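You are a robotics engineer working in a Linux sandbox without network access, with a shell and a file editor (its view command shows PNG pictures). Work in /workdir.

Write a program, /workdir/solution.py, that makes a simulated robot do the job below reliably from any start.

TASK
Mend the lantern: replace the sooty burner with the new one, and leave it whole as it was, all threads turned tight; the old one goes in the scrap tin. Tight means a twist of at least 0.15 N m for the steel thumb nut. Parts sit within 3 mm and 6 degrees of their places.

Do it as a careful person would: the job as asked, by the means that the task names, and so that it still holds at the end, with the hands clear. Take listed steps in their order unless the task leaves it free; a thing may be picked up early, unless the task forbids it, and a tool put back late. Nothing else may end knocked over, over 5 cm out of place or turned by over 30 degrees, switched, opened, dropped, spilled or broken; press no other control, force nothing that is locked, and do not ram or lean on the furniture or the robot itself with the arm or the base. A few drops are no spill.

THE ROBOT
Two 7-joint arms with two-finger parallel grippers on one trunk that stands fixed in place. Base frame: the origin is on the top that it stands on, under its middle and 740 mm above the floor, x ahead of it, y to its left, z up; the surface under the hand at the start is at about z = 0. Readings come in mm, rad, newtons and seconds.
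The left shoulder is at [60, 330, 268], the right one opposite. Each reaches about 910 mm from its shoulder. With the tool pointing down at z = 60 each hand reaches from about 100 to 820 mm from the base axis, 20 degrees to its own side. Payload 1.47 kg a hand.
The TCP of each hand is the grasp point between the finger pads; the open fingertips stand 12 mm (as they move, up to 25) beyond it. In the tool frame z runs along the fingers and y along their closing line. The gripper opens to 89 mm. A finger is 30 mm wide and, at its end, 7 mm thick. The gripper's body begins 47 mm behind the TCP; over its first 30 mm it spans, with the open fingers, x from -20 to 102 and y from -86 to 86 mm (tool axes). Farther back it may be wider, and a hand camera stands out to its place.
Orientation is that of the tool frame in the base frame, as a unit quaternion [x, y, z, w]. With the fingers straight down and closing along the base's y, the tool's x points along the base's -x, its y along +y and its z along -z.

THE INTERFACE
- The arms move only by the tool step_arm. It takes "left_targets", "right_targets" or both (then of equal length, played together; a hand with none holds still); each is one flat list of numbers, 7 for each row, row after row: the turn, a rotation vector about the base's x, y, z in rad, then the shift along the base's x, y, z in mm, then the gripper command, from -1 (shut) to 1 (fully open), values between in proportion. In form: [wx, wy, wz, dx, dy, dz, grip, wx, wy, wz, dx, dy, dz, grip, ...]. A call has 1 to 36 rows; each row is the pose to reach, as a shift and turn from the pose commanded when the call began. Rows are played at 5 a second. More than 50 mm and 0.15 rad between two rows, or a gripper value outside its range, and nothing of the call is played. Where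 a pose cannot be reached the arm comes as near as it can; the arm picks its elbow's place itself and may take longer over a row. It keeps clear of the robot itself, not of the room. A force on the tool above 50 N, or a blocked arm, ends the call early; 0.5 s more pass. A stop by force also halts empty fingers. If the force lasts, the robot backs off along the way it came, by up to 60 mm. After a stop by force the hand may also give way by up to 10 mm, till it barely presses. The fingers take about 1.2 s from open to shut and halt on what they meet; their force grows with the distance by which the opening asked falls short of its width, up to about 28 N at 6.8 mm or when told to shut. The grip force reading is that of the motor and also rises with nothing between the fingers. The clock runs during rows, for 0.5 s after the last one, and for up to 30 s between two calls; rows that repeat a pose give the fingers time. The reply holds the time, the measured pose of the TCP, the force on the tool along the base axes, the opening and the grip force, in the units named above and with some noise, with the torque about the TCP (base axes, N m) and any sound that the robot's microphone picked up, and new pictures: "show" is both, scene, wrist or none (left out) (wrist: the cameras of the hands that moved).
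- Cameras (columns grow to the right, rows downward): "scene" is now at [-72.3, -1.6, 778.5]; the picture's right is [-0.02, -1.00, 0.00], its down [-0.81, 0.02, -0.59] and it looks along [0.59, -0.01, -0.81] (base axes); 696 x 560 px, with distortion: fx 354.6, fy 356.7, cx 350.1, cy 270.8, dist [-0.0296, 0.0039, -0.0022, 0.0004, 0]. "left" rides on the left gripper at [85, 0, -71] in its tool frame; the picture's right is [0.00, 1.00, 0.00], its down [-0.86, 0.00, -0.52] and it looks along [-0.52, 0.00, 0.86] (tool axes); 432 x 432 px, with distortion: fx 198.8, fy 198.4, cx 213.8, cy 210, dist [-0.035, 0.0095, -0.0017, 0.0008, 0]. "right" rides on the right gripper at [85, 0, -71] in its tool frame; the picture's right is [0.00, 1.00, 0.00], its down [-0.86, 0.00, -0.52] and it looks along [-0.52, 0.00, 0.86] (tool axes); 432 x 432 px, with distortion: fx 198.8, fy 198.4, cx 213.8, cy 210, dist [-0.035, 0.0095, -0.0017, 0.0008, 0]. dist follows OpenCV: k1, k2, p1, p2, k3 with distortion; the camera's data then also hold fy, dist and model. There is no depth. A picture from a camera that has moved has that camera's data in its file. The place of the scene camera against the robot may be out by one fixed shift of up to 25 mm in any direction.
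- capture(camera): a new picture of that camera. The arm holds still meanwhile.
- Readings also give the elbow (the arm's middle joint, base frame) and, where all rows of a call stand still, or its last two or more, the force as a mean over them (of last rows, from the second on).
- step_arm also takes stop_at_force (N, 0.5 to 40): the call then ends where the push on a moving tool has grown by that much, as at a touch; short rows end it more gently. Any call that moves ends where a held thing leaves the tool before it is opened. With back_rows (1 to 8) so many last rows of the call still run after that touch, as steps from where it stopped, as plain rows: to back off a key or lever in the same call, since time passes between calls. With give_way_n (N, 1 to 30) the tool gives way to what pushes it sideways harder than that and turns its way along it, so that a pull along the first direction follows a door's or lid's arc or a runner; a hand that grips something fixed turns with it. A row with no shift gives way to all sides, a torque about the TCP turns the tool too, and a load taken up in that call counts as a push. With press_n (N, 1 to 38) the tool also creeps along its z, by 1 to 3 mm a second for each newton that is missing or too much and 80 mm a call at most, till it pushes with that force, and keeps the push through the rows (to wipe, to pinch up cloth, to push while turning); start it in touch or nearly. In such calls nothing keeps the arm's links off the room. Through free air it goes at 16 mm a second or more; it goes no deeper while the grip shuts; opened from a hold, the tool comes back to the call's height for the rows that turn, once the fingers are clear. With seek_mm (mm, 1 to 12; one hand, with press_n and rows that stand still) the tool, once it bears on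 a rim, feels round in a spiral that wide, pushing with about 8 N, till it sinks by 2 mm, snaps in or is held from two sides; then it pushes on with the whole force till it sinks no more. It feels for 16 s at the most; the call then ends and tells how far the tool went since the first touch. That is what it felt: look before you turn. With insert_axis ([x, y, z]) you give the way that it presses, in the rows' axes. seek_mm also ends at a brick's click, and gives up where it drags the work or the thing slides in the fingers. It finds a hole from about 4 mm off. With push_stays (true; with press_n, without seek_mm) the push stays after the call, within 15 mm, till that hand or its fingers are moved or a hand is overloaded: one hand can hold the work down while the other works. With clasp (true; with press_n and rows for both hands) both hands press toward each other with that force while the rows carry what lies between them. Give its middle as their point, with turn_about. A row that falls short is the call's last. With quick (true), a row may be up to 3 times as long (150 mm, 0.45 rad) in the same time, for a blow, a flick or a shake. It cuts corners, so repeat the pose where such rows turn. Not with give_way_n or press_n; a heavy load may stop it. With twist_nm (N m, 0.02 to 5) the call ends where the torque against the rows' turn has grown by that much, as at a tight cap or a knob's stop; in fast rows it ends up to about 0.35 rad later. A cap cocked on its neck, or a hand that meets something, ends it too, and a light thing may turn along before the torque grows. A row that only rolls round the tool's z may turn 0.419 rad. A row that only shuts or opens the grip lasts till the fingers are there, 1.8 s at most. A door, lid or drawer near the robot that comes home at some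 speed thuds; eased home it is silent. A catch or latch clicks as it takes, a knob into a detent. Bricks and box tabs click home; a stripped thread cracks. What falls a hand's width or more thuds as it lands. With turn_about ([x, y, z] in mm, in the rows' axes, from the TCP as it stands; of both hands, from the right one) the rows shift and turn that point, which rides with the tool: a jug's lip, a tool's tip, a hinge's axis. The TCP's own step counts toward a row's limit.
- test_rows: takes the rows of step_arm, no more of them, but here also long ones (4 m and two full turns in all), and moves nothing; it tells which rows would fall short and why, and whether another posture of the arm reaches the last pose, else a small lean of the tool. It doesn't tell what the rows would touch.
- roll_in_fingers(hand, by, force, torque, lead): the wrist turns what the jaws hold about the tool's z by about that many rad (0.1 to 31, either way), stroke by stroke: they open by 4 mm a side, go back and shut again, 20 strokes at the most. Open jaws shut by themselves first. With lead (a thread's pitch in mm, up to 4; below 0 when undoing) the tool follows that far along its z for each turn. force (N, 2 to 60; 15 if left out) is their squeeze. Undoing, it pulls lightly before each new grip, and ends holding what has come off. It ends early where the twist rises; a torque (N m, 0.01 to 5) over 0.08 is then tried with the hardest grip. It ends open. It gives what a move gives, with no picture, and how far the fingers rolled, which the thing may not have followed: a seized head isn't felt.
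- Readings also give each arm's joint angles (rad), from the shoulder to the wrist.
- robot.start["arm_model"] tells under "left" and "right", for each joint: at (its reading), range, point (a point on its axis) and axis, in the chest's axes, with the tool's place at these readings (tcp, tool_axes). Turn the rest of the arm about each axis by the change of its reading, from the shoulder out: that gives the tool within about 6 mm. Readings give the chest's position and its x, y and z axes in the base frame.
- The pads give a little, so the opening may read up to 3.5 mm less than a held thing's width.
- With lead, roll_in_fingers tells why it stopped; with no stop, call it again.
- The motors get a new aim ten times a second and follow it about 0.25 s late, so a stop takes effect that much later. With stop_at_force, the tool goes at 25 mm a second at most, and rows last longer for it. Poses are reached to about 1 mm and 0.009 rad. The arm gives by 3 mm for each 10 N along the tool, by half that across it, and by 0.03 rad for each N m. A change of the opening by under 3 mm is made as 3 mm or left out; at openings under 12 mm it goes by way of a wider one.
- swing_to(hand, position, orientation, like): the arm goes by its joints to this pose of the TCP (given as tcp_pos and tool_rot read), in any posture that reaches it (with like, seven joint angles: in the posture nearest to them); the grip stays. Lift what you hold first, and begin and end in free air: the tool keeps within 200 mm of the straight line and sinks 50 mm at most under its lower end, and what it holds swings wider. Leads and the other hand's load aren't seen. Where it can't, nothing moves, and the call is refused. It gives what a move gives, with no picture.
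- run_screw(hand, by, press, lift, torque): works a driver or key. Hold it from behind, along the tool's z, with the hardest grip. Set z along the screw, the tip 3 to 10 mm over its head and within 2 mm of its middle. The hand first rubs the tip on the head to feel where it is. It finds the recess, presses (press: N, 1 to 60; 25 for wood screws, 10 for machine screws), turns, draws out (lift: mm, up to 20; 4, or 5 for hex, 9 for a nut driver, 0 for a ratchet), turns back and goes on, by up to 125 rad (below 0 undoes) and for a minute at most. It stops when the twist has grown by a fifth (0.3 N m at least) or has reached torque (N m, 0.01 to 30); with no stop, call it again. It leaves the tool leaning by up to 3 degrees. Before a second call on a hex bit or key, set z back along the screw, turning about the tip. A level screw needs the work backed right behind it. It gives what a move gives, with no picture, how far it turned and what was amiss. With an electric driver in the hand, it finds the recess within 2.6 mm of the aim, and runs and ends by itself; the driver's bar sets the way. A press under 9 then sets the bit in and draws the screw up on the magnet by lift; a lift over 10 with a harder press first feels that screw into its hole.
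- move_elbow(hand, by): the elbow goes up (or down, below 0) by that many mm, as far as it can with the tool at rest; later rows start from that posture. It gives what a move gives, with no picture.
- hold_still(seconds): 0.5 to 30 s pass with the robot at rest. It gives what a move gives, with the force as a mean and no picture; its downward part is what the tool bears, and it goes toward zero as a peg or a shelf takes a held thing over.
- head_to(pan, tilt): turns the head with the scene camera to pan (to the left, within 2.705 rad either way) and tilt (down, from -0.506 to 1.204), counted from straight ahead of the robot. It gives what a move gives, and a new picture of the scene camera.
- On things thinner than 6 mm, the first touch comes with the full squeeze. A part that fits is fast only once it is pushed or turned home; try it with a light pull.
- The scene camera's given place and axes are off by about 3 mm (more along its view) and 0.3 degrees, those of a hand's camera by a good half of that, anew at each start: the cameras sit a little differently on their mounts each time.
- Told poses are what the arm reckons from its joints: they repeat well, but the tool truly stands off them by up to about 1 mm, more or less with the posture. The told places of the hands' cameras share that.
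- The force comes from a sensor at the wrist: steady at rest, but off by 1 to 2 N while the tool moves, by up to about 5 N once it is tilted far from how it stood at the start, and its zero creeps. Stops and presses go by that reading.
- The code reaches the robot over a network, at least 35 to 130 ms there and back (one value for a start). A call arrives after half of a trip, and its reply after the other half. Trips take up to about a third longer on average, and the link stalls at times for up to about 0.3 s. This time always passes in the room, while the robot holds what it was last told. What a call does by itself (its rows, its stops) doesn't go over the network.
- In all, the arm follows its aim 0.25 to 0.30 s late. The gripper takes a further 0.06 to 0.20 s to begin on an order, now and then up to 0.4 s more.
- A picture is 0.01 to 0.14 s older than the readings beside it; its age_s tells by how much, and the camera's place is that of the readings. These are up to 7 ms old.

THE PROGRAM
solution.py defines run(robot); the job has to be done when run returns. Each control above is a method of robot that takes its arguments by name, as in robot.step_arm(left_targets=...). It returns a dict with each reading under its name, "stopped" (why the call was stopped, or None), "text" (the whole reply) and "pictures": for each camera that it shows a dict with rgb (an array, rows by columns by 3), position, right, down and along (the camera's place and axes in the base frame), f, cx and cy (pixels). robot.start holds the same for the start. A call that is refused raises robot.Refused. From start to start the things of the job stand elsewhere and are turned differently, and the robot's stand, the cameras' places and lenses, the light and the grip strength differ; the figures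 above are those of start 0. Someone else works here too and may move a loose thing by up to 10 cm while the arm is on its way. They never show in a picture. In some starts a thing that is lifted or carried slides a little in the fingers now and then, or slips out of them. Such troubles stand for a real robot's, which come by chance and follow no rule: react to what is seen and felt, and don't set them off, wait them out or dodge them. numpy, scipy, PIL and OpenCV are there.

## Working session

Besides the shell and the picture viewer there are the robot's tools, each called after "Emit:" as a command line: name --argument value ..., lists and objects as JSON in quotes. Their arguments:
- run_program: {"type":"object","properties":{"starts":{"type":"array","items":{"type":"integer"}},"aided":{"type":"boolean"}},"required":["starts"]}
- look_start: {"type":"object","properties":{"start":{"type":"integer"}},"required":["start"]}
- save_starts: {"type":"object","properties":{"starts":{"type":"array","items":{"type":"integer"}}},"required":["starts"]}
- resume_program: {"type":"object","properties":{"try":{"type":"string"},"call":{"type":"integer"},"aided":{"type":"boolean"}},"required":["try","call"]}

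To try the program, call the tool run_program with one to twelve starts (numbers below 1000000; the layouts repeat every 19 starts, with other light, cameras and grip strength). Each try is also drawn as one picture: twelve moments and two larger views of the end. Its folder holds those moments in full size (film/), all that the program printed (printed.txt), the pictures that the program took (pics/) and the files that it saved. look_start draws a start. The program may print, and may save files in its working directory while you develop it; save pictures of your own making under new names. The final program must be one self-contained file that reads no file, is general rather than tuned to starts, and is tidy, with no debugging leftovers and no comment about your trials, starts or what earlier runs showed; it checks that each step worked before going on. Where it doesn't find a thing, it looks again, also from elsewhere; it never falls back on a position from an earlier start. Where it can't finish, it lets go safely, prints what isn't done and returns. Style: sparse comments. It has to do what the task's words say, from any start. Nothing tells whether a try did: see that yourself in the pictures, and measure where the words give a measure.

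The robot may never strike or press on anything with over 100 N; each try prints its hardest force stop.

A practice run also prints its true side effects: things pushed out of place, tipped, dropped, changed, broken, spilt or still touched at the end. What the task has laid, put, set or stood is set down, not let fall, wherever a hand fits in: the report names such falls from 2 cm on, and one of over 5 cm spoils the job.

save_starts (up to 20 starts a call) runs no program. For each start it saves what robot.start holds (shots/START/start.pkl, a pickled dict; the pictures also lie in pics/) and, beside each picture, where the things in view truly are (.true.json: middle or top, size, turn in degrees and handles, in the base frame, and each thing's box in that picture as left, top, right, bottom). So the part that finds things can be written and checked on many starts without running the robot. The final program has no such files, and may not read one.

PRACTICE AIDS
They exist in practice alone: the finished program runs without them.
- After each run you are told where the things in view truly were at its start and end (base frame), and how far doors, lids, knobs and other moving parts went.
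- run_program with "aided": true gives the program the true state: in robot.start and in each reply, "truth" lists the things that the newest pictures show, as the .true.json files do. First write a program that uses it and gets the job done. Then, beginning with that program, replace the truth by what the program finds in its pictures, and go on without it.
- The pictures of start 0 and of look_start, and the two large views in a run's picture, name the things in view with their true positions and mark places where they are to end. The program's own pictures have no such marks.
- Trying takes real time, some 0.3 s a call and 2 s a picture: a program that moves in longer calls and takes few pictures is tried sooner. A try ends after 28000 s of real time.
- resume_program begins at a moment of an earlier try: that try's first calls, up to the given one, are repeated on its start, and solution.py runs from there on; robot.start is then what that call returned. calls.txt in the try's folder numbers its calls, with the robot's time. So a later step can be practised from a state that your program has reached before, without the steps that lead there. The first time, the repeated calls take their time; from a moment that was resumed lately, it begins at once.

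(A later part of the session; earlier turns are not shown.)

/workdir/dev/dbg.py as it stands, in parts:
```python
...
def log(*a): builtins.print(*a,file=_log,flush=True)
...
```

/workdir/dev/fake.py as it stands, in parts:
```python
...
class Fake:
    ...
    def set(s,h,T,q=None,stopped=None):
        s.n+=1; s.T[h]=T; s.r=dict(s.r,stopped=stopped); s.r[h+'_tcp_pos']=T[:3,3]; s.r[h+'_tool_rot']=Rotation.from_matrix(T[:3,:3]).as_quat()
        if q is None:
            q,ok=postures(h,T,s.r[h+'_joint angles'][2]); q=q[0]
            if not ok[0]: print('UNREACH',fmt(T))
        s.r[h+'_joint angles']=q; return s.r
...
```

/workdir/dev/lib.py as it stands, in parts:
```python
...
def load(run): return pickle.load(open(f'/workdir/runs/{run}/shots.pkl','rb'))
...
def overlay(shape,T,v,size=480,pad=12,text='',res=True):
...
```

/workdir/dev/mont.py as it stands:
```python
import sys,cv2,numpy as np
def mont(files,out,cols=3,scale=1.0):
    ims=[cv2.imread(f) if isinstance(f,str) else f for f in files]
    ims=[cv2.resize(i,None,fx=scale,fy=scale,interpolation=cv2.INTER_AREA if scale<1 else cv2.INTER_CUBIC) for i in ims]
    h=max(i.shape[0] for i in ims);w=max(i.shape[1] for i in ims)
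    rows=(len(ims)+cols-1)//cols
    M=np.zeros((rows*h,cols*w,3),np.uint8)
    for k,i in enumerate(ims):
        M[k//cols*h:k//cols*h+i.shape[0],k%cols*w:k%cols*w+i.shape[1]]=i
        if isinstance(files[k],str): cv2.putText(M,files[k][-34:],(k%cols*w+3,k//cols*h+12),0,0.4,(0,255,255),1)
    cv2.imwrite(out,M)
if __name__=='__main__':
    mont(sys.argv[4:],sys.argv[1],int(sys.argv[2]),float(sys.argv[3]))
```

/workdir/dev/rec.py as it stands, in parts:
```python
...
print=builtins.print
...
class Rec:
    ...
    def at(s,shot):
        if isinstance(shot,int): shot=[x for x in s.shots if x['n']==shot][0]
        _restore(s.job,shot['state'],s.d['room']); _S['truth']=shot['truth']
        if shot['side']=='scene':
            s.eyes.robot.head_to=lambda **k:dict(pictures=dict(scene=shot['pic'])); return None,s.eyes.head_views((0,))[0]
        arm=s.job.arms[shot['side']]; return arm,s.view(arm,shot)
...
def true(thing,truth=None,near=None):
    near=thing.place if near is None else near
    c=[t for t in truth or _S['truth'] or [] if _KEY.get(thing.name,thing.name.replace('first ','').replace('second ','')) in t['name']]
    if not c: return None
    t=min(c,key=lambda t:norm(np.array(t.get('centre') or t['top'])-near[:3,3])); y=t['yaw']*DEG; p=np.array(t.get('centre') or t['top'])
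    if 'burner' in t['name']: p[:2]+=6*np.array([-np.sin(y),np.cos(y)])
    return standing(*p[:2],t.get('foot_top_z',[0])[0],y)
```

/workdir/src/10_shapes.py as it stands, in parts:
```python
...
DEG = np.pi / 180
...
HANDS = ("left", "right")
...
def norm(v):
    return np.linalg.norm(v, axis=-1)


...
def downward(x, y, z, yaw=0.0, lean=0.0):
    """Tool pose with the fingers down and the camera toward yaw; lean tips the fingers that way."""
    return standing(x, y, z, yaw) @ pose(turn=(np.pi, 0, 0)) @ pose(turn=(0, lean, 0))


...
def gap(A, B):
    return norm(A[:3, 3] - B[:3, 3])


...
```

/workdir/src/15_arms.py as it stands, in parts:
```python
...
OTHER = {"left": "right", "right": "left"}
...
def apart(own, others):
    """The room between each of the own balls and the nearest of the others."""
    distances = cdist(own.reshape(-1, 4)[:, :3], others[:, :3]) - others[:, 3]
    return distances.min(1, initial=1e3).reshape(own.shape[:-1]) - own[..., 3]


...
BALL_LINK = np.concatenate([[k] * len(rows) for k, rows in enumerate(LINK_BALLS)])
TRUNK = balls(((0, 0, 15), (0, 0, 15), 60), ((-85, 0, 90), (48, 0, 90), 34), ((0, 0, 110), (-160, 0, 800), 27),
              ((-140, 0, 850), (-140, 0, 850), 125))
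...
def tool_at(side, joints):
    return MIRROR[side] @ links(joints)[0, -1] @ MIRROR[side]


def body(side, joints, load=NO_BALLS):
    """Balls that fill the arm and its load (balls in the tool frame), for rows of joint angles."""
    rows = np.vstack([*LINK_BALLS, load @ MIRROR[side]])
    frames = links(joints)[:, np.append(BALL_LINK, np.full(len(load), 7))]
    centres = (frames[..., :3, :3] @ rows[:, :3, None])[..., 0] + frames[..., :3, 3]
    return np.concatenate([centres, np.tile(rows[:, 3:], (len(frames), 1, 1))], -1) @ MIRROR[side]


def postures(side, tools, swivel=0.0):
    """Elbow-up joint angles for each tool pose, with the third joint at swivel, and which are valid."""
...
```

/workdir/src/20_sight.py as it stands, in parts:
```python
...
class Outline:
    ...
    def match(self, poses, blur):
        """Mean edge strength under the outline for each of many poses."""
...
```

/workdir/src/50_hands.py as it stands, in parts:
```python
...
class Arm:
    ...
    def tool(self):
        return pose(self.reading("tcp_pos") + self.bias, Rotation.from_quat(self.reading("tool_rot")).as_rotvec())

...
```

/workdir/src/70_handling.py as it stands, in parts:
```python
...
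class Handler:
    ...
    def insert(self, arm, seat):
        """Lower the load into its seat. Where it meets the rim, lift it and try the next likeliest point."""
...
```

```bash
cd /workdir && cat dev/rec.py dev/fake.py && cat > dev/s1.py <<'E'
import sys,glob,re,ast
sys.path.insert(0,'/workdir/dev')
exec(''.join(open(f).read() for f in sorted(glob.glob('/workdir/src/*.py'))))
import pickle
rows=[]
for run in sorted(glob.glob('/workdir/runs/02[5-9]*')):
    try: st=pickle.load(open(run+'/rec.pkl','rb'))['start']
    except Exception as e: continue
    J={h:np.array(st[h+'_joint angles']) for h in HANDS}
    seen=set()
    for ln in open(run+'/log.txt'):
        m=re.match(r'(\d+) [\d.]+ swing (l|r) like=(\[.*?\]) .* w [\d.]+ (\[.*?\])',ln); ref=False
        if m: h={'l':'left','r':'right'}[m[2]]; goal=np.array(eval(m[4]))
        else:
            m=re.match(r"(\d+) swing_to (\{.*\}) REFUSED",ln)
            if not m:
                m=re.match(r'(\d+) [\d.]+ step_ (l|r) .*-> (\[.*?\]) y([-\d.]+)',ln)
                if m:
                    h={'l':'left','r':'right'}[m[2]]; q,v=postures(h,[downward(*eval(m[3]),float(m[4])*DEG)],J[h][2])
                    if v[0]: J[h]=q[0]
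                continue
            d=eval(m[2]); goal=np.array(d['like']); ref=True
            h=min(HANDS,key=lambda s:norm(tool_at(s,goal)[:3,3]-d['position']))
            if m[2] in seen: continue
            seen.add(m[2])
        own=body(h,np.linspace(J[h],goal,12)); oth=body(OTHER[h],J[OTHER[h]])[0]
        a=apart(own[:,BALL_LINK>0],oth); t=apart(own[:,BALL_LINK>1],TRUNK)
        hand, root = own[:, BALL_LINK > 4, None], own[:, None, BALL_LINK < 3]
        f=(norm(hand[..., :3] - root[..., :3]) - hand[..., 3] - root[..., 3]).min()
        rows.append((run[-12:],m[1],h,ref,round(a.min()),BALL_LINK[BALL_LINK>0][a.min(0).argmin()],round(t.min()),BALL_LINK[BALL_LINK>1][t.min(0).argmin()],round(f)))
        if not ref: J[h]=goal
print(len(rows))
for k in(4,6,8):
    print('---',k)
    for r in sorted(rows,key=lambda r:r[k])[:14]: print(*r)
print('refused');[print(*r) for r in rows if r[3]]
E
python dev/s1.py
```

```text
# offline replay of recorded shots
import glob,sys,pickle,time,os,types
sys.path.insert(0,'/workdir/dev'); os.chdir('/tmp')
exec(compile(''.join(open(f).read() for f in sorted(glob.glob('/workdir/src/*.py')))+open('/workdir/dev/dbg.py').read().split("_refine=refine")[0],'ALL','exec'))
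print=builtins.print
from mont import mont
np.set_printoptions(suppress=True,precision=2,linewidth=170)
src=open('/workdir/dev/lib.py').read(); exec(src[src.index('def overlay'):src.index('def fmt')])
class Rec:
    def __init__(s,run):
        s.name=run; s.d=pickle.load(open(f'/workdir/runs/{run}/rec.pkl','rb')); s.shots=s.d['shots']
        s.job=Job(types.SimpleNamespace(start=s.d['start'])); s.T=s.job.table; s.eyes=s.job.eyes
    def at(s,shot):
        if isinstance(shot,int): shot=[x for x in s.shots if x['n']==shot][0]
        _restore(s.job,shot['state'],s.d['room']); _S['truth']=shot['truth']
        if shot['side']=='scene':
            s.eyes.robot.head_to=lambda **k:dict(pictures=dict(scene=shot['pic'])); return None,s.eyes.head_views((0,))[0]
        arm=s.job.arms[shot['side']]; return arm,s.view(arm,shot)
    def view(s,arm,shot): return s.eyes.hand_view(arm,dict(pictures={arm.side:shot['pic']}))
def true(thing,truth=None,near=None):
    near=thing.place if near is None else near
    c=[t for t in truth or _S['truth'] or [] if _KEY.get(thing.name,thing.name.replace('first ','').replace('second ','')) in t['name']]
    if not c: return None
    t=min(c,key=lambda t:norm(np.array(t.get('centre') or t['top'])-near[:3,3])); y=t['yaw']*DEG; p=np.array(t.get('centre') or t['top'])
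    if 'burner' in t['name']: p[:2]+=6*np.array([-np.sin(y),np.cos(y)])
    return standing(*p[:2],t.get('foot_top_z',[0])[0],y)
# kinematic stand-in to shake out code errors: vision is stubbed with the truth
from lib import *
class Fake:
    class Refused(Exception): pass
    def __init__(s,i):
        s.d=load(f'0{23 if i<10 else 24}_start{i}'); s.start=s.d['start']; s.r=dict(s.start,stopped=None); s.n=0; s.t=0; s.tw=0
        s.T={h:pose(s.start[h+'_tcp_pos'],Rotation.from_quat(s.start[h+'_tool_rot']).as_rotvec()) for h in HANDS}
    def set(s,h,T,q=None,stopped=None):
        s.n+=1; s.T[h]=T; s.r=dict(s.r,stopped=stopped); s.r[h+'_tcp_pos']=T[:3,3]; s.r[h+'_tool_rot']=Rotation.from_matrix(T[:3,:3]).as_quat()
        if q is None:
            q,ok=postures(h,T,s.r[h+'_joint angles'][2]); q=q[0]
            if not ok[0]: print('UNREACH',fmt(T))
        s.r[h+'_joint angles']=q; return s.r
    def head_to(s,pan,tilt): return s.d['head'][int(np.argmin(abs(np.array([1.1,2.2,-1.1,-2.2,0])-pan)))]
    def capture(s,camera): s.pics=getattr(s,'pics',0)+1; return s.start
    def swing_to(s,hand,position,orientation,like): s.t+=2; return s.set(hand,pose(position,Rotation.from_quat(orientation).as_rotvec()),like)
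    def hold_still(s,seconds):
        s.t+=.7
        for h in HANDS: s.r[h+'_torque']=[0,0,0]
        return s.r
    def step_arm(s,stop_at_force=None,twist_nm=None,**kw):
        (k,rows),=kw.items(); h=k.split('_')[0]; R=np.reshape(rows,(-1,7)); d=np.diff(np.vstack([np.zeros(7),R]),axis=0); s.t+=.6+.2*len(R)
        assert norm(d[:,3:6]).max()<=50 and norm(d[:,:3]).max()<=0.419 and len(R)<=36
        T=pose(turn=R[-1,:3])@s.T[h]; T[:3,3]=s.T[h][:3,3]+R[-1,3:6]; w=(R[-1,6]+1)/2*89; a=s.job.arms[h]; st=None
        if w<1: w=s.cur.width
        s.r=dict(s.r); s.r[h+'_gripper_width']=w; s.r[h+'_torque']=[0,0,.25]
        if stop_at_force in(2,3,6) and R[-1,5]<0: T=raised(T,5); st='touch'
        if twist_nm==0.08 and s.cur.place[2,3]<156.1: st='twist'
        return s.set(h,T,None,st)
def sim(i):
    t=time.time(); R=Fake(i); tr={t['name']:t for r in R.d['head']+[R.start] for t in r['truth']}; s={'truth':list(tr.values())}
    TR={'lantern':truth(s,'base'),'new burner':truth(s,'new'),'scrap tin':standing(*tr['lan scrap']['top'][:2],0,tr['lan scrap']['yaw']*DEG)}
    def find(self,thing,views,near): self.settle(thing,TR.pop(thing.name,thing.place)); return True
    Eyes.find=find; Eyes.confirm=Eyes.check_grip=lambda *a:None; Eyes.calibrate_hand=lambda s,arm,v:setattr(arm,'calibrated',True)
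    def reach(self,thing,way,*a): R.cur=thing; print(thing.name[:3]+':'+way.side[0],end=' '); return _reach(self,thing,way,*a)
    Handler.reach=reach
    print(i,end=' '); R.job=Job(R); R.job.work(); print('    calls',R.n,'pics',R.pics,'t',round(R.t),'cpu',round(time.time()-t),R.job.eyes.head_shift.round(),flush=True)
_reach=Handler.reach
if __name__=='__main__':
    for i in map(int,sys.argv[1:]): sim(i)
1050
--- 4
027_start204 292 left True 9 7 23 4 239
027_start204 562 left False 18 7 20 4 236
027_start204 565 left False 19 7 20 4 252
027_start204 564 left False 20 7 20 4 253
027_start204 384 left False 22 7 32 7 236
027_start204 474 left False 22 7 34 7 236
027_start204 354 left False 23 7 33 7 235
027_start204 414 left False 23 7 34 7 235
027_start204 444 left False 23 7 34 7 235
s/025_start3 20 right False 24 7 48 7 209
027_start204 504 left False 24 7 34 7 235
027_start204 534 left False 24 7 33 7 236
s/025_start3 17 right False 25 7 47 7 209
s/025_start3 38 right False 25 7 90 6 207
--- 6
027_start191 293 right False 135 7 13 7 155
027_start204 352 left False 131 7 15 7 189
027_start204 382 left False 131 7 15 7 189
027_start204 412 left False 131 7 15 7 188
027_start204 442 left False 131 7 15 7 188
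027_start204 472 left False 131 7 15 7 188
027_start204 502 left False 131 7 15 7 189
027_start204 532 left False 131 7 15 7 189
/025_start11 310 right False 42 7 16 7 127
/025_start11 311 right False 256 7 17 7 111
/025_start11 24 right False 193 7 18 7 79
027_start191 303 right False 125 7 19 7 157
/025_start11 321 right False 273 7 20 7 107
027_start204 291 left False 130 7 20 6 205
--- 8
027_start199 566 left False 392 2 174 2 55
027_start194 26 left False 196 7 141 7 58
027_start194 29 left False 200 7 62 7 59
027_start203 13 left False 329 7 165 7 59
027_start203 16 left False 282 7 146 7 59
027_start199 570 left False 404 2 185 2 63
/025_start11 322 right False 285 7 37 7 76
/025_start11 323 right False 194 7 27 7 76
/025_start11 21 right False 254 7 45 7 78
/025_start11 24 right False 193 7 18 7 79
027_start199 17 left False 374 7 172 2 82
027_start199 20 left False 211 7 133 7 82
027_start198 26 left False 231 7 75 7 84
027_start198 29 left False 235 7 76 7 84
refused
027_start198 334 left True 25 2 259 2 234
027_start204 292 left True 9 7 23 4 239
```

```bash
cd /workdir && for r in runs/027*203* runs/027*204*; do echo $r; grep -n -B4 -A4 "left the tool" $r/log.txt | cut -c1-260; cat $r/printed.txt | head -20; done; grep -l "left the tool" runs/*/log.txt runs/*/calls.txt 2>/dev/null; grep -h -B2 -A3 "left the tool" runs/014*/log.txt | cut -c1-260
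```

```text
runs/027_start203
536-457 805.0 step_ l targets=10 t_force=4 -> [556.7, 123.9, 30.4] y-43.4 F [0.2, 0.2, 0.2] T -0.01 w 31.6  
537-458 806.2 step_ l targets=1 -> [555.9, 124.4, 30.1] y-43.4 F [0.1, 0.1, -0.1] T 0.0 w 22.0  
538-459 807.9 step_ l targets=5 t_force=4 -> [555.9, 124.2, 39.5] y-43.4 F [0.0, 0.2, -0.5] T 0.0 w 22.0  
539-460 809.1 step_ l targets=3 -> [556.1, 124.6, 64.0] y-43.4 F [0.0, 0.1, -0.3] T -0.01 w 22.0  
540:461 810.3 step_ l targets=4 -> [555.9, 124.4, 97.8] y-43.4 F [0.2, 0.2, 0.0] T -0.01 w 0.0  stopped in row 4 (left hand): the held thing left the tool; the commanded pose is now the 
541-PRINT While trying to fit the second thumb nut: the second thumb nut slipped out of the fingers
542-462 812.5 swing l like=[0.38, 0.1, 0.0, 1.75, 0.0, 1.3, -0.14] osition=[530.42, 139.52, 290.0] -> [530.3, 139.4, 289.0] y-30.1 F [0.1, 0.2, 0.1] T -0.01 w 0.0 [0.426, 0.101, -0.04, 1.744, 0.0, 1.3, -0.141] 
543-463 814.1 step_ l targets=1 -> [530.5, 139.7, 290.2] y-30.1 F [0.0, 0.3, 0.1] T 0.0 w 0.0  
544-464 816.1 step_ l targets=1 -> [530.5, 139.7, 290.2] y-30.1 F [0.1, 0.1, 0.0] T 0.0 w 88.8  
[461] While trying to fit the second thumb nut: the second thumb nut slipped out of the fingers
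[488] While trying to fit the second thumb nut: the second thumb nut does not go into its seat
[517] While trying to fit the second thumb nut: the left hand met something
[582] While trying to fit the second thumb nut: the fingers did not close on the second thumb nut
[602] The lantern is mended.
runs/027_start204
213-195 capture {'camera': 'left'}
214-  GRIP second thumb nut (485.8 160.7 68.2 y-165.0 t0.1) q0.99[0.3, -0.3, 0.0] q0.99[-0.0, -0.3, 0.4] err(0.8 -0.3 0.2 y0) truetilt 0
215-196 379.0 step_ l targets=1 -> [484.8, 160.1, 98.0] y59.3 F [-0.1, 0.4, -0.2] T 0.0 w 22.1  
216-197 380.2 step_ l targets=3 -> [485.2, 159.4, 64.8] y59.2 F [-0.3, 0.2, -0.3] T 0.0 w 21.6  
217:198 380.8 step_ l targets=6 t_force=4 -> [484.9, 159.4, 60.2] y59.3 F [-0.1, 0.2, 0.1] T 0.01 w 0.0  stopped in row 2 (left hand): the held thing left the tool; the commanded pose is now the 
218-PRINT While trying to take off the second thumb nut: the second thumb nut slipped out of the fingers
219-199 382.2 step_ l targets=1 -> [484.9, 159.4, 60.1] y59.3 F [-0.1, 0.3, 0.2] T 0.0 w 32.0  
220-200 383.4 step_ l targets=3 -> [485.1, 159.4, 78.2] y59.3 F [-0.5, -0.2, -0.2] T 0.0 w 32.0  
221-201 384.9 swing l like=[0.43, -0.13, 0.0, 2.0, 0.0, 1.27, 0.96] osition=[459.59, 144.79, 290.0] -> [459.5, 144.4, 290.3] y30.1 F [-0.1, 0.4, -0.1] T 0.0 w 32.0 [0.38, -0.131, 0.049, 2.005, 0.009, 1.264, 0.953] 
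--
288-  CONFIRM sooty burner seated (599.6 -9.9 36.0 y-164.2 t0.0) q0.84[-0.6, -0.2, 0.0] err(1.1 -0.1 0.0 y1) truetilt 0
289-255 455.9 step_ l targets=1 -> [599.5, -10.6, 244.8] y-19.3 F [0.1, 0.4, 0.1] T 0.0 w 38.4  
290-256 462.9 step_ l targets=32 t_force=4 -> [599.4, -10.0, 85.1] y-19.3 F [0.0, 0.4, 0.2] T 0.01 w 38.4  
291-257 464.1 step_ l targets=1 -> [599.4, -10.2, 85.4] y-19.3 F [-0.1, 0.1, 0.4] T 0.01 w 27.6  
292:258 466.2 step_ l targets=7 t_force=4 -> [599.4, -10.0, 98.8] y-19.3 F [-0.1, 0.2, 0.1] T 0.01 w 2.3  stopped in row 7 (left hand): the held thing left the tool; the commanded pose is now the 
293-PRINT While trying to put the sooty burner in the scrap tin: the sooty burner slipped out of the fingers
294-259 467.6 step_ l targets=1 -> [599.3, -10.0, 98.7] y-19.3 F [-0.1, 0.4, 0.2] T 0.0 w 38.0  
295-260 468.8 step_ l targets=3 -> [599.4, -10.1, 119.0] y-19.3 F [-0.1, 0.3, 0.1] T 0.01 w 38.0  
296-261 471.4 step_ l targets=10 -> [599.4, -9.4, 245.1] y-19.3 F [-0.3, 0.3, 0.1] T 0.0 w 38.0  
[198] While trying to take off the second thumb nut: the second thumb nut slipped out of the fingers
[258] While trying to put the sooty burner in the scrap tin: the sooty burner slipped out of the fingers
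[292] While trying to put the sooty burner in the scrap tin: it found no way there; nothing moved
[322] While trying to put the sooty burner in the scrap tin: it found no way there; nothing moved
[353] While trying to put the sooty burner in the scrap tin: it found no way there; nothing moved
[383] While trying to put the sooty burner in the scrap tin: it found no way there; nothing moved
[413] While trying to put the sooty burner in the scrap tin: it found no way there; nothing moved
[443] While trying to let go safely: it found no way there; nothing moved
[473] While trying to let go safely: it found no way there; nothing moved
[503] While trying to let go safely: it found no way there; nothing moved
[533] While trying to let go safely: it found no way there; nothing moved
[563] While trying to let go safely: it found no way there; nothing moved
[595] While trying to let go safely: it found no way there; nothing moved
[595] Not done: put the sooty burner in the scrap tin; fit the new burner; fit the globe; fit the hood; fit the first thumb nut; fit the second thumb nut; stand the lantern where it stood; move the hands clear
runs/014_start35/log.txt
runs/014_start55/log.txt
runs/027_start203/log.txt
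runs/027_start204/log.txt
carry 75.7 w 27.6 tcp [379.1, 130.2, 190.0] rel (array([ -0.,  -2., -48.]), -163.0, 0) 
carry 77.8 w 27.6 tcp [379.2, 1.2, 210.1] rel (array([ -0.,  -1., -48.]), -163.0, 0) 
lower 79.0 w 0.0 tcp [391.3, 49.1, 149.9] rel (array([ 106.,   66., -150.]), -56.0, 140) stopped in row 2 (left hand): the held thing left the tool; the commanded pose is now the measured one
   >> heard: thud
lower 81.0 w 0.0 tcp [391.6, 46.3, 60.2] rel (array([ 80.,  59., -59.]), -37.0, 141) 
put 83.2 w 0.0 tcp [391.5, 46.7, 44.5] rel (array([ 80.,  59., -44.]), -37.0, 141) 
--
near 38.6 w 49.6 tcp [492.8, 94.2, 89.8] rel (array([  0.,  -1., -90.]), -136.0, 0) 
down 40.3 w 49.6 tcp [493.2, 94.4, 47.8] rel (array([ -0.,  -1., -48.]), -136.0, 0) 
lift 43.4 w 0.0 tcp [493.3, 94.7, 116.9] rel (array([ -11.,   -5., -117.]), -151.0, 5) stopped in row 5 (left hand): the held thing left the tool; the commanded pose is now the measured one
lost 44.6 w 51.2 tcp [493.0, 94.7, 166.8] rel (array([ -11.,   -7., -167.]), -147.0, 0) 
at [482.26783421  87.96797659   0.        ]
over 46.2 w 50.0 tcp [481.9, 87.7, 260.2] rel (array([   0.,    0., -260.]), -147.0, 0) 
```

```bash
cd /workdir && cat dev/r2.py dev/r3.py dev/q0.py dev/mont.py; sed -n '/def overlay/,/def fmt/p' dev/lib.py; head -5 runs/027_start203/calls.txt | cut -c1-200
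```

```text
from rec import *
R=Rec(sys.argv[1]); T=R.T; L=T.lantern; ims=[]
for n in map(int,sys.argv[2:]):
    arm,v=R.at(n)
    if arm.load: R.eyes.check_grip(arm,v)
    R.eyes.confirm(L,[v]); w=R.eyes.among(L,[v])[0]
    print(n,fmt(L.place),fmt(true(L)),fmt(arm.tool))
    ims.append(overlay(R.eyes.shape_of(L),L.place,w,760,text=str(n)))
mont(ims,'/tmp/o.png',2)
from rec import *
R=Rec(sys.argv[1]); T=R.T; L=T.lantern; ims=[]
for n in map(int,sys.argv[2:]):
    arm,v=R.at(n)
    if arm.load: R.eyes.check_grip(arm,v)
    R.eyes.confirm(L,[v]); w=R.eyes.among(L,[v])[0]
    th=arm.load or T.new
    if not arm.load: R.eyes.confirm(th,[v])
    print(n,fmt(L.place),fmt(true(L)),fmt(arm.tool),fmt(th.place),fmt(true(th)))
    ims.append(overlay(R.eyes.shape_of(L),L.place,w,520,text=str(n)))
    ims.append(overlay(th.shape,th.place,v,520,text=str(n)))
mont(ims[::2]+ims[1::2],'/tmp/o.png',len(ims)//2)
def probe(job):
    job.survey(); H=job.handler; a=job.arms['right']; R=a.robot
    q,ok=postures('right',downward(60+300,-330,200,0)); H.travel(a,q[0])
    for r in (270,255,240,225,215,205):
        for z in (30,53,100):
            d=(downward(60+r,-330,z,0)-a.aim)[:3,3]
            t=R.r.test_rows(right_targets=[0,0,0,*map(float,d),1]); print(r,z,postures('right',downward(60+r,-330,z,0))[0][0,3].round(2),t['text'][:200].replace('\n',' '))
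    for r in (260,245,230,220):
        a.glide(downward(60+r,-330,53,0),15); print(r,a.joints,fmt(a.tool))
import sys,cv2,numpy as np
def mont(files,out,cols=3,scale=1.0):
    ims=[cv2.imread(f) if isinstance(f,str) else f for f in files]
    ims=[cv2.resize(i,None,fx=scale,fy=scale,interpolation=cv2.INTER_AREA if scale<1 else cv2.INTER_CUBIC) for i in ims]
    h=max(i.shape[0] for i in ims);w=max(i.shape[1] for i in ims)
    rows=(len(ims)+cols-1)//cols
    M=np.zeros((rows*h,cols*w,3),np.uint8)
    for k,i in enumerate(ims):
        M[k//cols*h:k//cols*h+i.shape[0],k%cols*w:k%cols*w+i.shape[1]]=i
        if isinstance(files[k],str): cv2.putText(M,files[k][-34:],(k%cols*w+3,k//cols*h+12),0,0.4,(0,255,255),1)
    cv2.imwrite(out,M)
if __name__=='__main__':
    mont(sys.argv[4:],sys.argv[1],int(sys.argv[2]),float(sys.argv[3]))
def overlay(shape,T,v,size=480,pad=12,text='',res=True):
    o=Outline(shape,T,v); px=v.project(apply(T,o.points))
    if len(px)==0: px=v.project(T[None,:3,3]); res=False
    c=(px.min(0)+px.max(0))/2; half=(px.max(0)-px.min(0)).max()/2+pad; k=size/2/half
    M=np.array([[k,0,size/2-k*c[0]],[0,k,size/2-k*c[1]]])
    im=cv2.warpAffine(((v.rgb[...,::-1]/255)**0.75*255).astype(np.uint8),M,(size,size),flags=cv2.INTER_CUBIC)
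    if res:
        off,cl=o.offsets(T,1.5)
        for p,f,q in zip(px,off,cl):
            cv2.circle(im,tuple(np.round(M@[*p,1]).astype(int)),1,(0,255,0) if abs(f)<1.2 and q>0.5 else (0,0,255),-1)
    cv2.putText(im,text,(3,13),0,0.45,(0,255,255)); return im
def fmt(T): return f'({T[0,3]:.1f} {T[1,3]:.1f} {T[2,3]:.1f} y{yaw_of(T)/DEG:.1f} t{tilt_of(T)/DEG:.1f})'
1 2.5 s head_to
2 4.3 s head_to
3 6.1 s head_to
4 7.9 s head_to
5 9.7 s head_to
```

```bash
cd /workdir && sed -n 545,570p runs/027_start203/log.txt | cut -c1-220; cat > dev/s2.py <<'E'
from rec import *
R=Rec('027_start203'); T=R.T; ims=[]
for s in R.shots:
    if s['side']=='scene' or not 365<s['n']<530: continue
    arm,v=R.at(s)
    for th in T.nuts:
        if arm.tool[2,3]<110 and gap(arm.tool,th.place)<110:
            t=[t for t in s['truth'] if 'nut' in t['name']]; print(s['n'],t)
            ims.append(overlay(th.shape,true(th),v,400,text=str(s['n']),res=False))
mont(ims[:8],'/tmp/o.png',4)
E
cd dev && python s2.py | cut -c1-700
```

```text
465 capture {'camera': 'left'}
  FIND second thumb nut True (585.1 156.9 -0.0 y-88.2 t0.0) q0.94[0.1, 1.1, -0.0] q0.94[0.1, 0.1, -0.0] q0.25[0.4, -0.2, 0.0] q0.49[-0.5, -0.5, -0.0] err(0.1 -1.1 -0.0 y0) truetilt 180
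466 817.7 swing l like=[0.32, 0.46, 0.0, 1.88, 0.0, 0.8, -0.44] osition=[585.08, 156.91, 78.0] -> [584.1, 157.5, 77.4] y-43.1 F [-0.2, 0.1, -0.2] T 0.0 w 88.8 [0.342, 0.457, -0.026, 1.885, 0.014, 0.799, -0.443] 
467 818.5 step_ l targets=1 -> [584.7, 157.1, 78.0] y-43.1 F [0.0, 0.3, 0.2] T 0.0 w 88.8  
468 820.1 step_ l targets=1 -> [584.7, 157.1, 78.0] y-43.1 F [-0.1, 0.3, 0.1] T 0.0 w 32.0  
469 capture {'camera': 'left'}
  CONFIRM second thumb nut  (586.0 156.8 0.0 y-88.2 t0.0) q0.60[0.2, 1.0, 0.0] err(1.0 -1.2 0.0 y0) truetilt 180
470 821.0 step_ l targets=1 -> [585.6, 156.5, 78.1] y-43.1 F [-0.1, 0.3, 0.0] T 0.01 w 32.0  
471 823.6 step_ l targets=10 t_force=4 -> [586.7, 157.2, 30.0] y-43.1 F [0.1, 0.3, 0.2] T 0.0 w 32.0  
472 825.0 step_ l targets=1 -> [586.6, 157.3, 29.9] y-43.1 F [-0.1, 0.4, 0.1] T 0.0 w 24.0  
473 826.6 step_ l targets=5 t_force=4 -> [585.9, 157.3, 39.3] y-43.1 F [-0.1, 0.1, -0.5] T 0.0 w 24.0  
474 827.8 step_ l targets=3 -> [586.2, 157.0, 63.9] y-43.1 F [-0.1, 0.2, -0.1] T 0.0 w 24.0  
475 829.2 step_ l targets=4 -> [585.9, 157.3, 98.1] y-43.1 F [-0.1, 0.0, -0.4] T -0.01 w 24.0  
476 832.6 swing l like=[0.42, -0.25, 0.0, 2.22, 0.0, 1.17, -0.26] osition=[424.72, 165.74, 256.0] -> [425.1, 166.5, 256.1] y-39.2 F [-0.1, 0.2, -0.2] T -0.01 w 24.0 [0.389, -0.251, 0.028, 2.222, 0.01, 1.169, -0.271] 
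477 833.6 swing l like=[0.46, -0.41, 0.0, 2.36, 0.0, 1.19, -0.26] osition=[377.46, 173.78, 256.0] -> [378.0, 174.5, 255.8] y-41.1 F [-0.2, 0.4, -0.7] T 0.0 w 24.0 [0.443, -0.412, 0.009, 2.363, 0.007, 1.189, -0.269] 
478 835.2 step_ l targets=1 -> [377.7, 173.6, 255.6] y-41.1 F [-0.1, 0.3, -0.3] T 0.0 w 24.0  
479 capture {'camera': 'left'}
  GRIP second thumb nut (376.8 174.3 225.7 y-86.2 t0.2) q0.68[-1.2, -0.8, 0.0] q0.70[-0.0, -0.8, -1.1] err(0.8 -0.7 -0.3 y0) truetilt 180
  CONFIRM lantern  (380.7 121.3 -0.0 y-87.0 t0.0) q0.87[0.5, -0.4, 0.0] err(-0.3 -0.7 -0.0 y0) truetilt 0
480 836.1 step_ l targets=1 -> [379.8, 172.6, 256.5] y-41.8 F [-0.1, 0.3, -0.3] T 0.0 w 24.0  
481 839.0 step_ l targets=11 t_force=4 -> [380.0, 172.8, 202.0] y-41.7 F [0.1, 1.3, -0.2] T 0.01 w 24.0  
482 capture {'camera': 'left'}
  GRIP second thumb nut (379.1 173.6 172.1 y-86.9 t0.1) q0.62[0.0, -0.1, 0.0] q0.62[-0.0, -0.1, 0.1] err(0.1 -0.4 0.1 y0) truetilt 180
  CONFIRM lantern  (380.7 121.4 -0.0 y-87.1 t0.0) q0.92[-0.1, -0.0, -0.0] err(-0.3 -0.6 -0.0 y-0) truetilt 0
483 839.9 step_ l targets=1 -> [380.1, 173.0, 200.9] y-41.7 F [0.1, 1.0, -0.1] T 0.0 w 24.0  
484 841.1 step_ l targets=18 t_force=2 -> [379.6, 172.4, 199.0] y-41.8 F [-0.2, 0.4, -0.8] T -0.01 w 24.0  stopped in row 3 (left hand): the force on the tool changed by as much as was asked; the c
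370 [{'name': 'steel thumb nut', 'centre': [556.0, 125.0, 8.0], 'size': [24.0, 24.0, 15.0], 'yaw': -66.0, 'tilt': 0, 'foot_top_z': [0.0, 15.0]}, {'name': 'steel thumb nut', 'centre': [486.0, -15.0, 8.0], 'size': [24.0, 24.0, 15.0], 'yaw': -66.0, 'tilt': 0, 'foot_top_z': [0.0, 15.0]}]
455 [{'name': 'steel thumb nut', 'centre': [556.0, 125.0, 8.0], 'size': [24.0, 24.0, 15.0], 'yaw': -66.0, 'tilt': 0, 'foot_top_z': [0.0, 15.0]}, {'name': 'steel thumb nut', 'centre': [383.0, 70.0, 163.0], 'size': [24.0, 24.0, 15.0], 'yaw': -75.0, 'tilt': 0, 'foot_top_z': [156.0, 171.0]}]
469 [{'name': 'steel thumb nut', 'centre': [585.0, 158.0, 8.0], 'size': [24.0, 24.0, 15.0], 'yaw': -4.0, 'tilt': 180, 'foot_top_z': [0.0, 15.0]}, {'name': 'steel thumb nut', 'centre': [383.0, 70.0, 163.0], 'size': [24.0, 24.0, 15.0], 'yaw': -75.0, 'tilt': 0, 'foot_top_z': [156.0, 171.0]}]
494 [{'name': 'steel thumb nut', 'centre': [485.0, -15.0, 76.0], 'size': [24.0, 24.0, 15.0], 'yaw': -3.0, 'tilt': 180, 'foot_top_z': [68.0, 83.0]}, {'name': 'steel thumb nut', 'centre': [384.0, 70.0, 163.0], 'size': [24.0, 24.0, 15.0], 'yaw': -75.0, 'tilt': 0, 'foot_top_z': [156.0, 171.0]}]
502 [{'name': 'steel thumb nut', 'centre': [486.0, -16.0, 8.0], 'size': [24.0, 24.0, 15.0], 'yaw': -3.0, 'tilt': 180, 'foot_top_z': [0.0, 15.0]}, {'name': 'steel thumb nut', 'centre': [384.0, 70.0, 163.0], 'size': [24.0, 24.0, 15.0], 'yaw': -75.0, 'tilt': 0, 'foot_top_z': [156.0, 171.0]}]
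505 [{'name': 'steel thumb nut', 'centre': [486.0, -16.0, 8.0], 'size': [24.0, 24.0, 15.0], 'yaw': -3.0, 'tilt': 180, 'foot_top_z': [0.0, 15.0]}, {'name': 'steel thumb nut', 'centre': [384.0, 70.0, 163.0], 'size': [24.0, 24.0, 15.0], 'yaw': -75.0, 'tilt': 0, 'foot_top_z': [156.0, 171.0]}]
523 [{'name': 'steel thumb nut', 'centre': [486.0, -15.0, 76.0], 'size': [24.0, 24.0, 15.0], 'yaw': -4.0, 'tilt': 180, 'foot_top_z': [68.0, 83.0]}, {'name': 'steel thumb nut', 'centre': [384.0, 70.0, 163.0], 'size': [24.0, 24.0, 15.0], 'yaw': -75.0, 'tilt': 0, 'foot_top_z': [156.0, 171.0]}]
```

View /tmp/o.png

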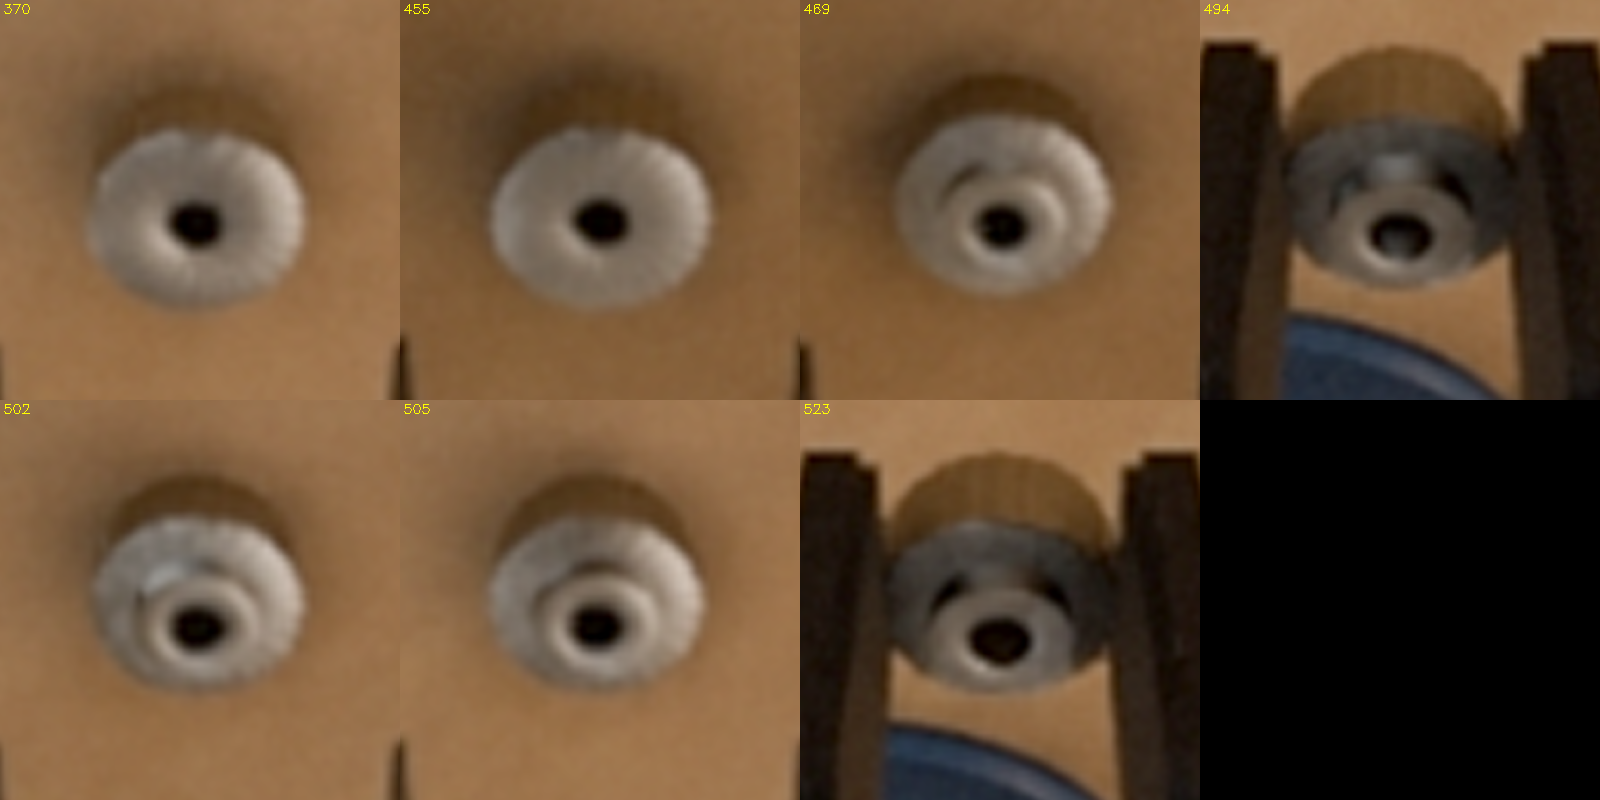

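```bash
cd /workdir && for r in 197 199; do grep -n -B12 -A8 "did not arrive" runs/027_start$r/log.txt | cut -c1-200; done; grep -n -B3 -A3 "no free way" runs/027_start202/log.txt | cut -c1-230
```

```text
634-544 997.7 step_ r targets=1 -> [589.5, -49.1, 255.6] y35.0 F [-0.3, 0.6, -0.7] T -0.01 w 60.4  
635-545 1000.9 step_ r targets=13 t_force=4 -> [589.1, -49.1, 193.8] y35.0 F [-0.5, 0.4, -0.4] T -0.01 w 60.4  
636-546 1002.6 step_ r targets=1 -> [588.9, -48.8, 194.1] y35.1 F [-0.7, 0.4, -0.3] T 0.0 w 51.1  
637-547 1004.2 step_ r targets=5 -> [589.0, -48.5, 207.7] y35.0 F [-0.8, 0.2, -10.7] T -0.01 w 51.1  
638-548 1006.1 step_ r targets=6 -> [619.5, -8.0, 207.6] y35.9 F [-1.3, 0.7, -9.6] T 0.01 w 51.1  
639-549 1006.9 step_ r targets=1 -> [618.7, -6.4, 205.9] y36.1 F [-0.5, 0.3, -10.6] T -0.01 w 51.1  
640-550 1009.9 step_ r targets=10 t_force=6 -> [618.6, -6.1, 194.3] y36.1 F [-0.5, 1.0, -7.9] T 0.01 w 51.1  stopped in row 10 (right hand): the force on the tool changed by as much as was asked; the
641-551 1011.1 step_ r targets=1 -> [618.7, -6.0, 194.6] y36.1 F [-0.7, 0.6, -0.6] T 0.0 w 61.2  
642-552 1012.3 step_ r targets=3 -> [618.9, -6.4, 214.8] y36.1 F [-0.9, 0.2, -0.4] T -0.01 w 61.2  
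643-553 1013.8 step_ r targets=4 -> [619.1, -6.5, 256.3] y36.1 F [-0.4, 0.5, -0.3] T -0.01 w 61.2  
644-554 capture {'camera': 'right'}
645-  FIND lantern False (619.1 -7.3 0.0 y-159.3 t0.0) q0.20[-1.2, 0.8, 0.0] q0.07[0.8, 0.2, 0.0] err(0.1 -2.3 0.0 y-0) truetilt 0
646:PRINT While trying to stand the lantern where it stood: the lantern did not arrive
647-555 1016.7 swing r like=[0.52, 0.52, 0.0, 1.16, 0.0, 1.46, -0.0] osition=[593.15, -22.32, 290.0] -> [592.9, -22.3, 290.0] y30.1 F [-1.0, 0.7, -0.5] T -0.02 w 61.2 [0.515, 0.517, 0.012, 1.162, -0.0
648-556 1017.5 step_ r targets=1 -> [593.0, -22.0, 289.8] y30.3 F [-0.4, 0.2, -0.8] T -0.01 w 61.2  
649-557 1018.9 step_ r targets=1 -> [593.0, -22.0, 289.7] y30.3 F [-0.3, 0.3, -0.7] T -0.01 w 88.8  
650-558 capture {'camera': 'right'}
651-  FIND lantern True (618.6 -6.6 0.0 y-159.5 t0.0) q0.97[-0.6, 0.4, 0.0] q0.08[-2.2, -0.2, 0.0] err(-0.4 -1.6 0.0 y-0) truetilt 0
652-STEP move the hands clear call 558 t 1018.9 cpu 34
653-559 1023.3 swing r like=[0.52, -0.11, 0.0, 1.7, 0.0, 1.55, 0.0] osition=[441.05, -110.0, 390.0] -> [440.9, -110.1, 390.0] y30.1 F [-0.4, 0.6, -0.4] T -0.01 w 88.8 [0.499, -0.108, 0.023, 1.695, 0.0
654-PRINT The lantern is mended.
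647-555 989.9 step_ l targets=1 -> [271.6, 578.0, 256.1] y120.2 F [-0.4, 0.1, -0.1] T -0.02 w 60.5  
648-556 993.1 step_ l targets=13 t_force=4 -> [271.6, 577.8, 194.2] y120.2 F [-0.2, -0.1, -0.2] T -0.02 w 60.5  
649-557 995.0 step_ l targets=1 -> [272.1, 578.2, 194.5] y120.0 F [2.2, -1.3, 0.2] T -0.02 w 51.3  
650-558 996.6 step_ l targets=5 -> [271.5, 578.0, 207.3] y120.1 F [-0.3, -0.1, -10.1] T -0.03 w 51.3  
651-559 1001.4 step_ l targets=21 -> [246.4, 345.0, 207.6] y121.2 F [-0.5, 0.2, -9.9] T -0.02 w 51.3  
652-560 1002.2 step_ l targets=1 -> [245.7, 344.1, 206.4] y121.2 F [-0.1, 0.2, -9.7] T -0.02 w 51.3  
653-561 1005.1 step_ l targets=10 t_force=6 -> [245.9, 343.6, 194.8] y121.2 F [-0.4, -0.1, -8.8] T -0.02 w 51.3  stopped in row 10 (left hand): the force on the tool changed by as much as was asked; t
654-562 1006.3 step_ l targets=1 -> [246.1, 343.6, 194.9] y121.2 F [-0.3, -0.1, -0.3] T -0.02 w 61.2  
655-563 1007.5 step_ l targets=3 -> [245.9, 343.6, 215.0] y121.2 F [-0.3, 0.0, -0.1] T -0.02 w 61.2  
656-564 1008.9 step_ l targets=4 -> [245.6, 344.4, 256.1] y121.2 F [-0.2, 0.1, -0.2] T -0.03 w 61.2  
657-565 capture {'camera': 'left'}
658-  FIND lantern False (245.5 344.6 0.0 y-43.8 t0.0) q0.25[-2.0, -3.1, 0.0] err(-1.5 -0.4 0.0 y0) truetilt 0
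659:PRINT While trying to stand the lantern where it stood: the lantern did not arrive
660-566 1011.4 swing l like=[0.07, -1.13, 0.0, 2.65, 0.0, 1.63, 1.11] osition=[230.5, 318.58, 290.0] -> [230.8, 318.5, 289.9] y59.8 F [-0.1, -0.1, -0.3] T -0.03 w 61.2 [0.045, -1.134, 0.012, 2.648, 0.
661-567 1012.2 step_ l targets=1 -> [230.8, 318.5, 289.7] y60.1 F [-0.4, -0.1, -0.3] T -0.03 w 61.2  
662-568 1013.6 step_ l targets=1 -> [230.8, 318.5, 289.7] y60.1 F [-0.2, 0.0, -0.4] T -0.03 w 88.9  
663-569 capture {'camera': 'left'}
664-  FIND lantern True (245.8 344.0 0.0 y-43.8 t0.0) q0.91[0.9, 0.9, 0.0] q0.08[-0.4, -0.5, 0.0] q0.08[-0.0, -0.4, 0.0] err(-1.2 -1.0 0.0 y0) truetilt 0
665-STEP move the hands clear call 569 t 1013.6 cpu 36
666-570 1018.9 swing l like=[0.26, -0.77, 0.0, 2.21, 0.0, 1.7, -0.0] osition=[291.82, 267.88, 390.0] -> [291.6, 267.6, 390.1] y-15.2 F [0.0, 0.1, 0.1] T -0.02 w 88.9 [0.257, -0.77, 0.005, 2.208, 0.002
667-PRINT The lantern is mended.
325-288 capture {'camera': 'left'}
326-  CONFIRM sooty burner  (93.0 -122.2 4.0 y144.7 t0.0) q0.85[0.3, -0.6, 0.0] err(0.6 -1.3 0.0 y1) truetilt 0
327-STEP fit the new burner call 288 t 542.5 cpu 18
328:PRINT While trying to fit the new burner: there is no free way for the right arm
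329:PRINT While trying to fit the new burner: there is no free way for the right arm
330:PRINT While trying to fit the new burner: there is no free way for the right arm
331-289 575.0 swing l like=[1.5, -0.55, 0.0, 1.66, 0.0, 2.03, 0.0] osition=[77.43, 90.63, 520.0] -> [77.7, 91.4, 519.9] y-85.8 F [-0.2, -0.1, -0.3] T -0.01 w 37.7 [1.511, -0.552, -0.009, 1.662, -0.002, 2.032, 0.005] 
332-290 576.6 swing l like=[0.89, -0.33, -0.0, 1.68, -0.0, 1.79, 0.0] osition=[281.25, 62.05, 466.31] -> [282.7, 62.3, 466.4] y-50.3 F [-0.5, -0.5, 0.0] T 0.0 w 37.7 [0.85, -0.326, 0.017, 1.674, 0.007, 1.796, -0.009] 
333-291 578.9 swing l like=[0.26, -0.11, 0.0, 1.7, 0.0, 1.55, 0.0] osition=[485.01, 216.12, 390.0] -> [484.7, 215.4, 390.0] y-15.2 F [-0.3, -0.1, -0.1] T -0.01 w 37.7 [0.272, -0.11, -0.007, 1.696, -0.002, 1.555, 0.0] 
```

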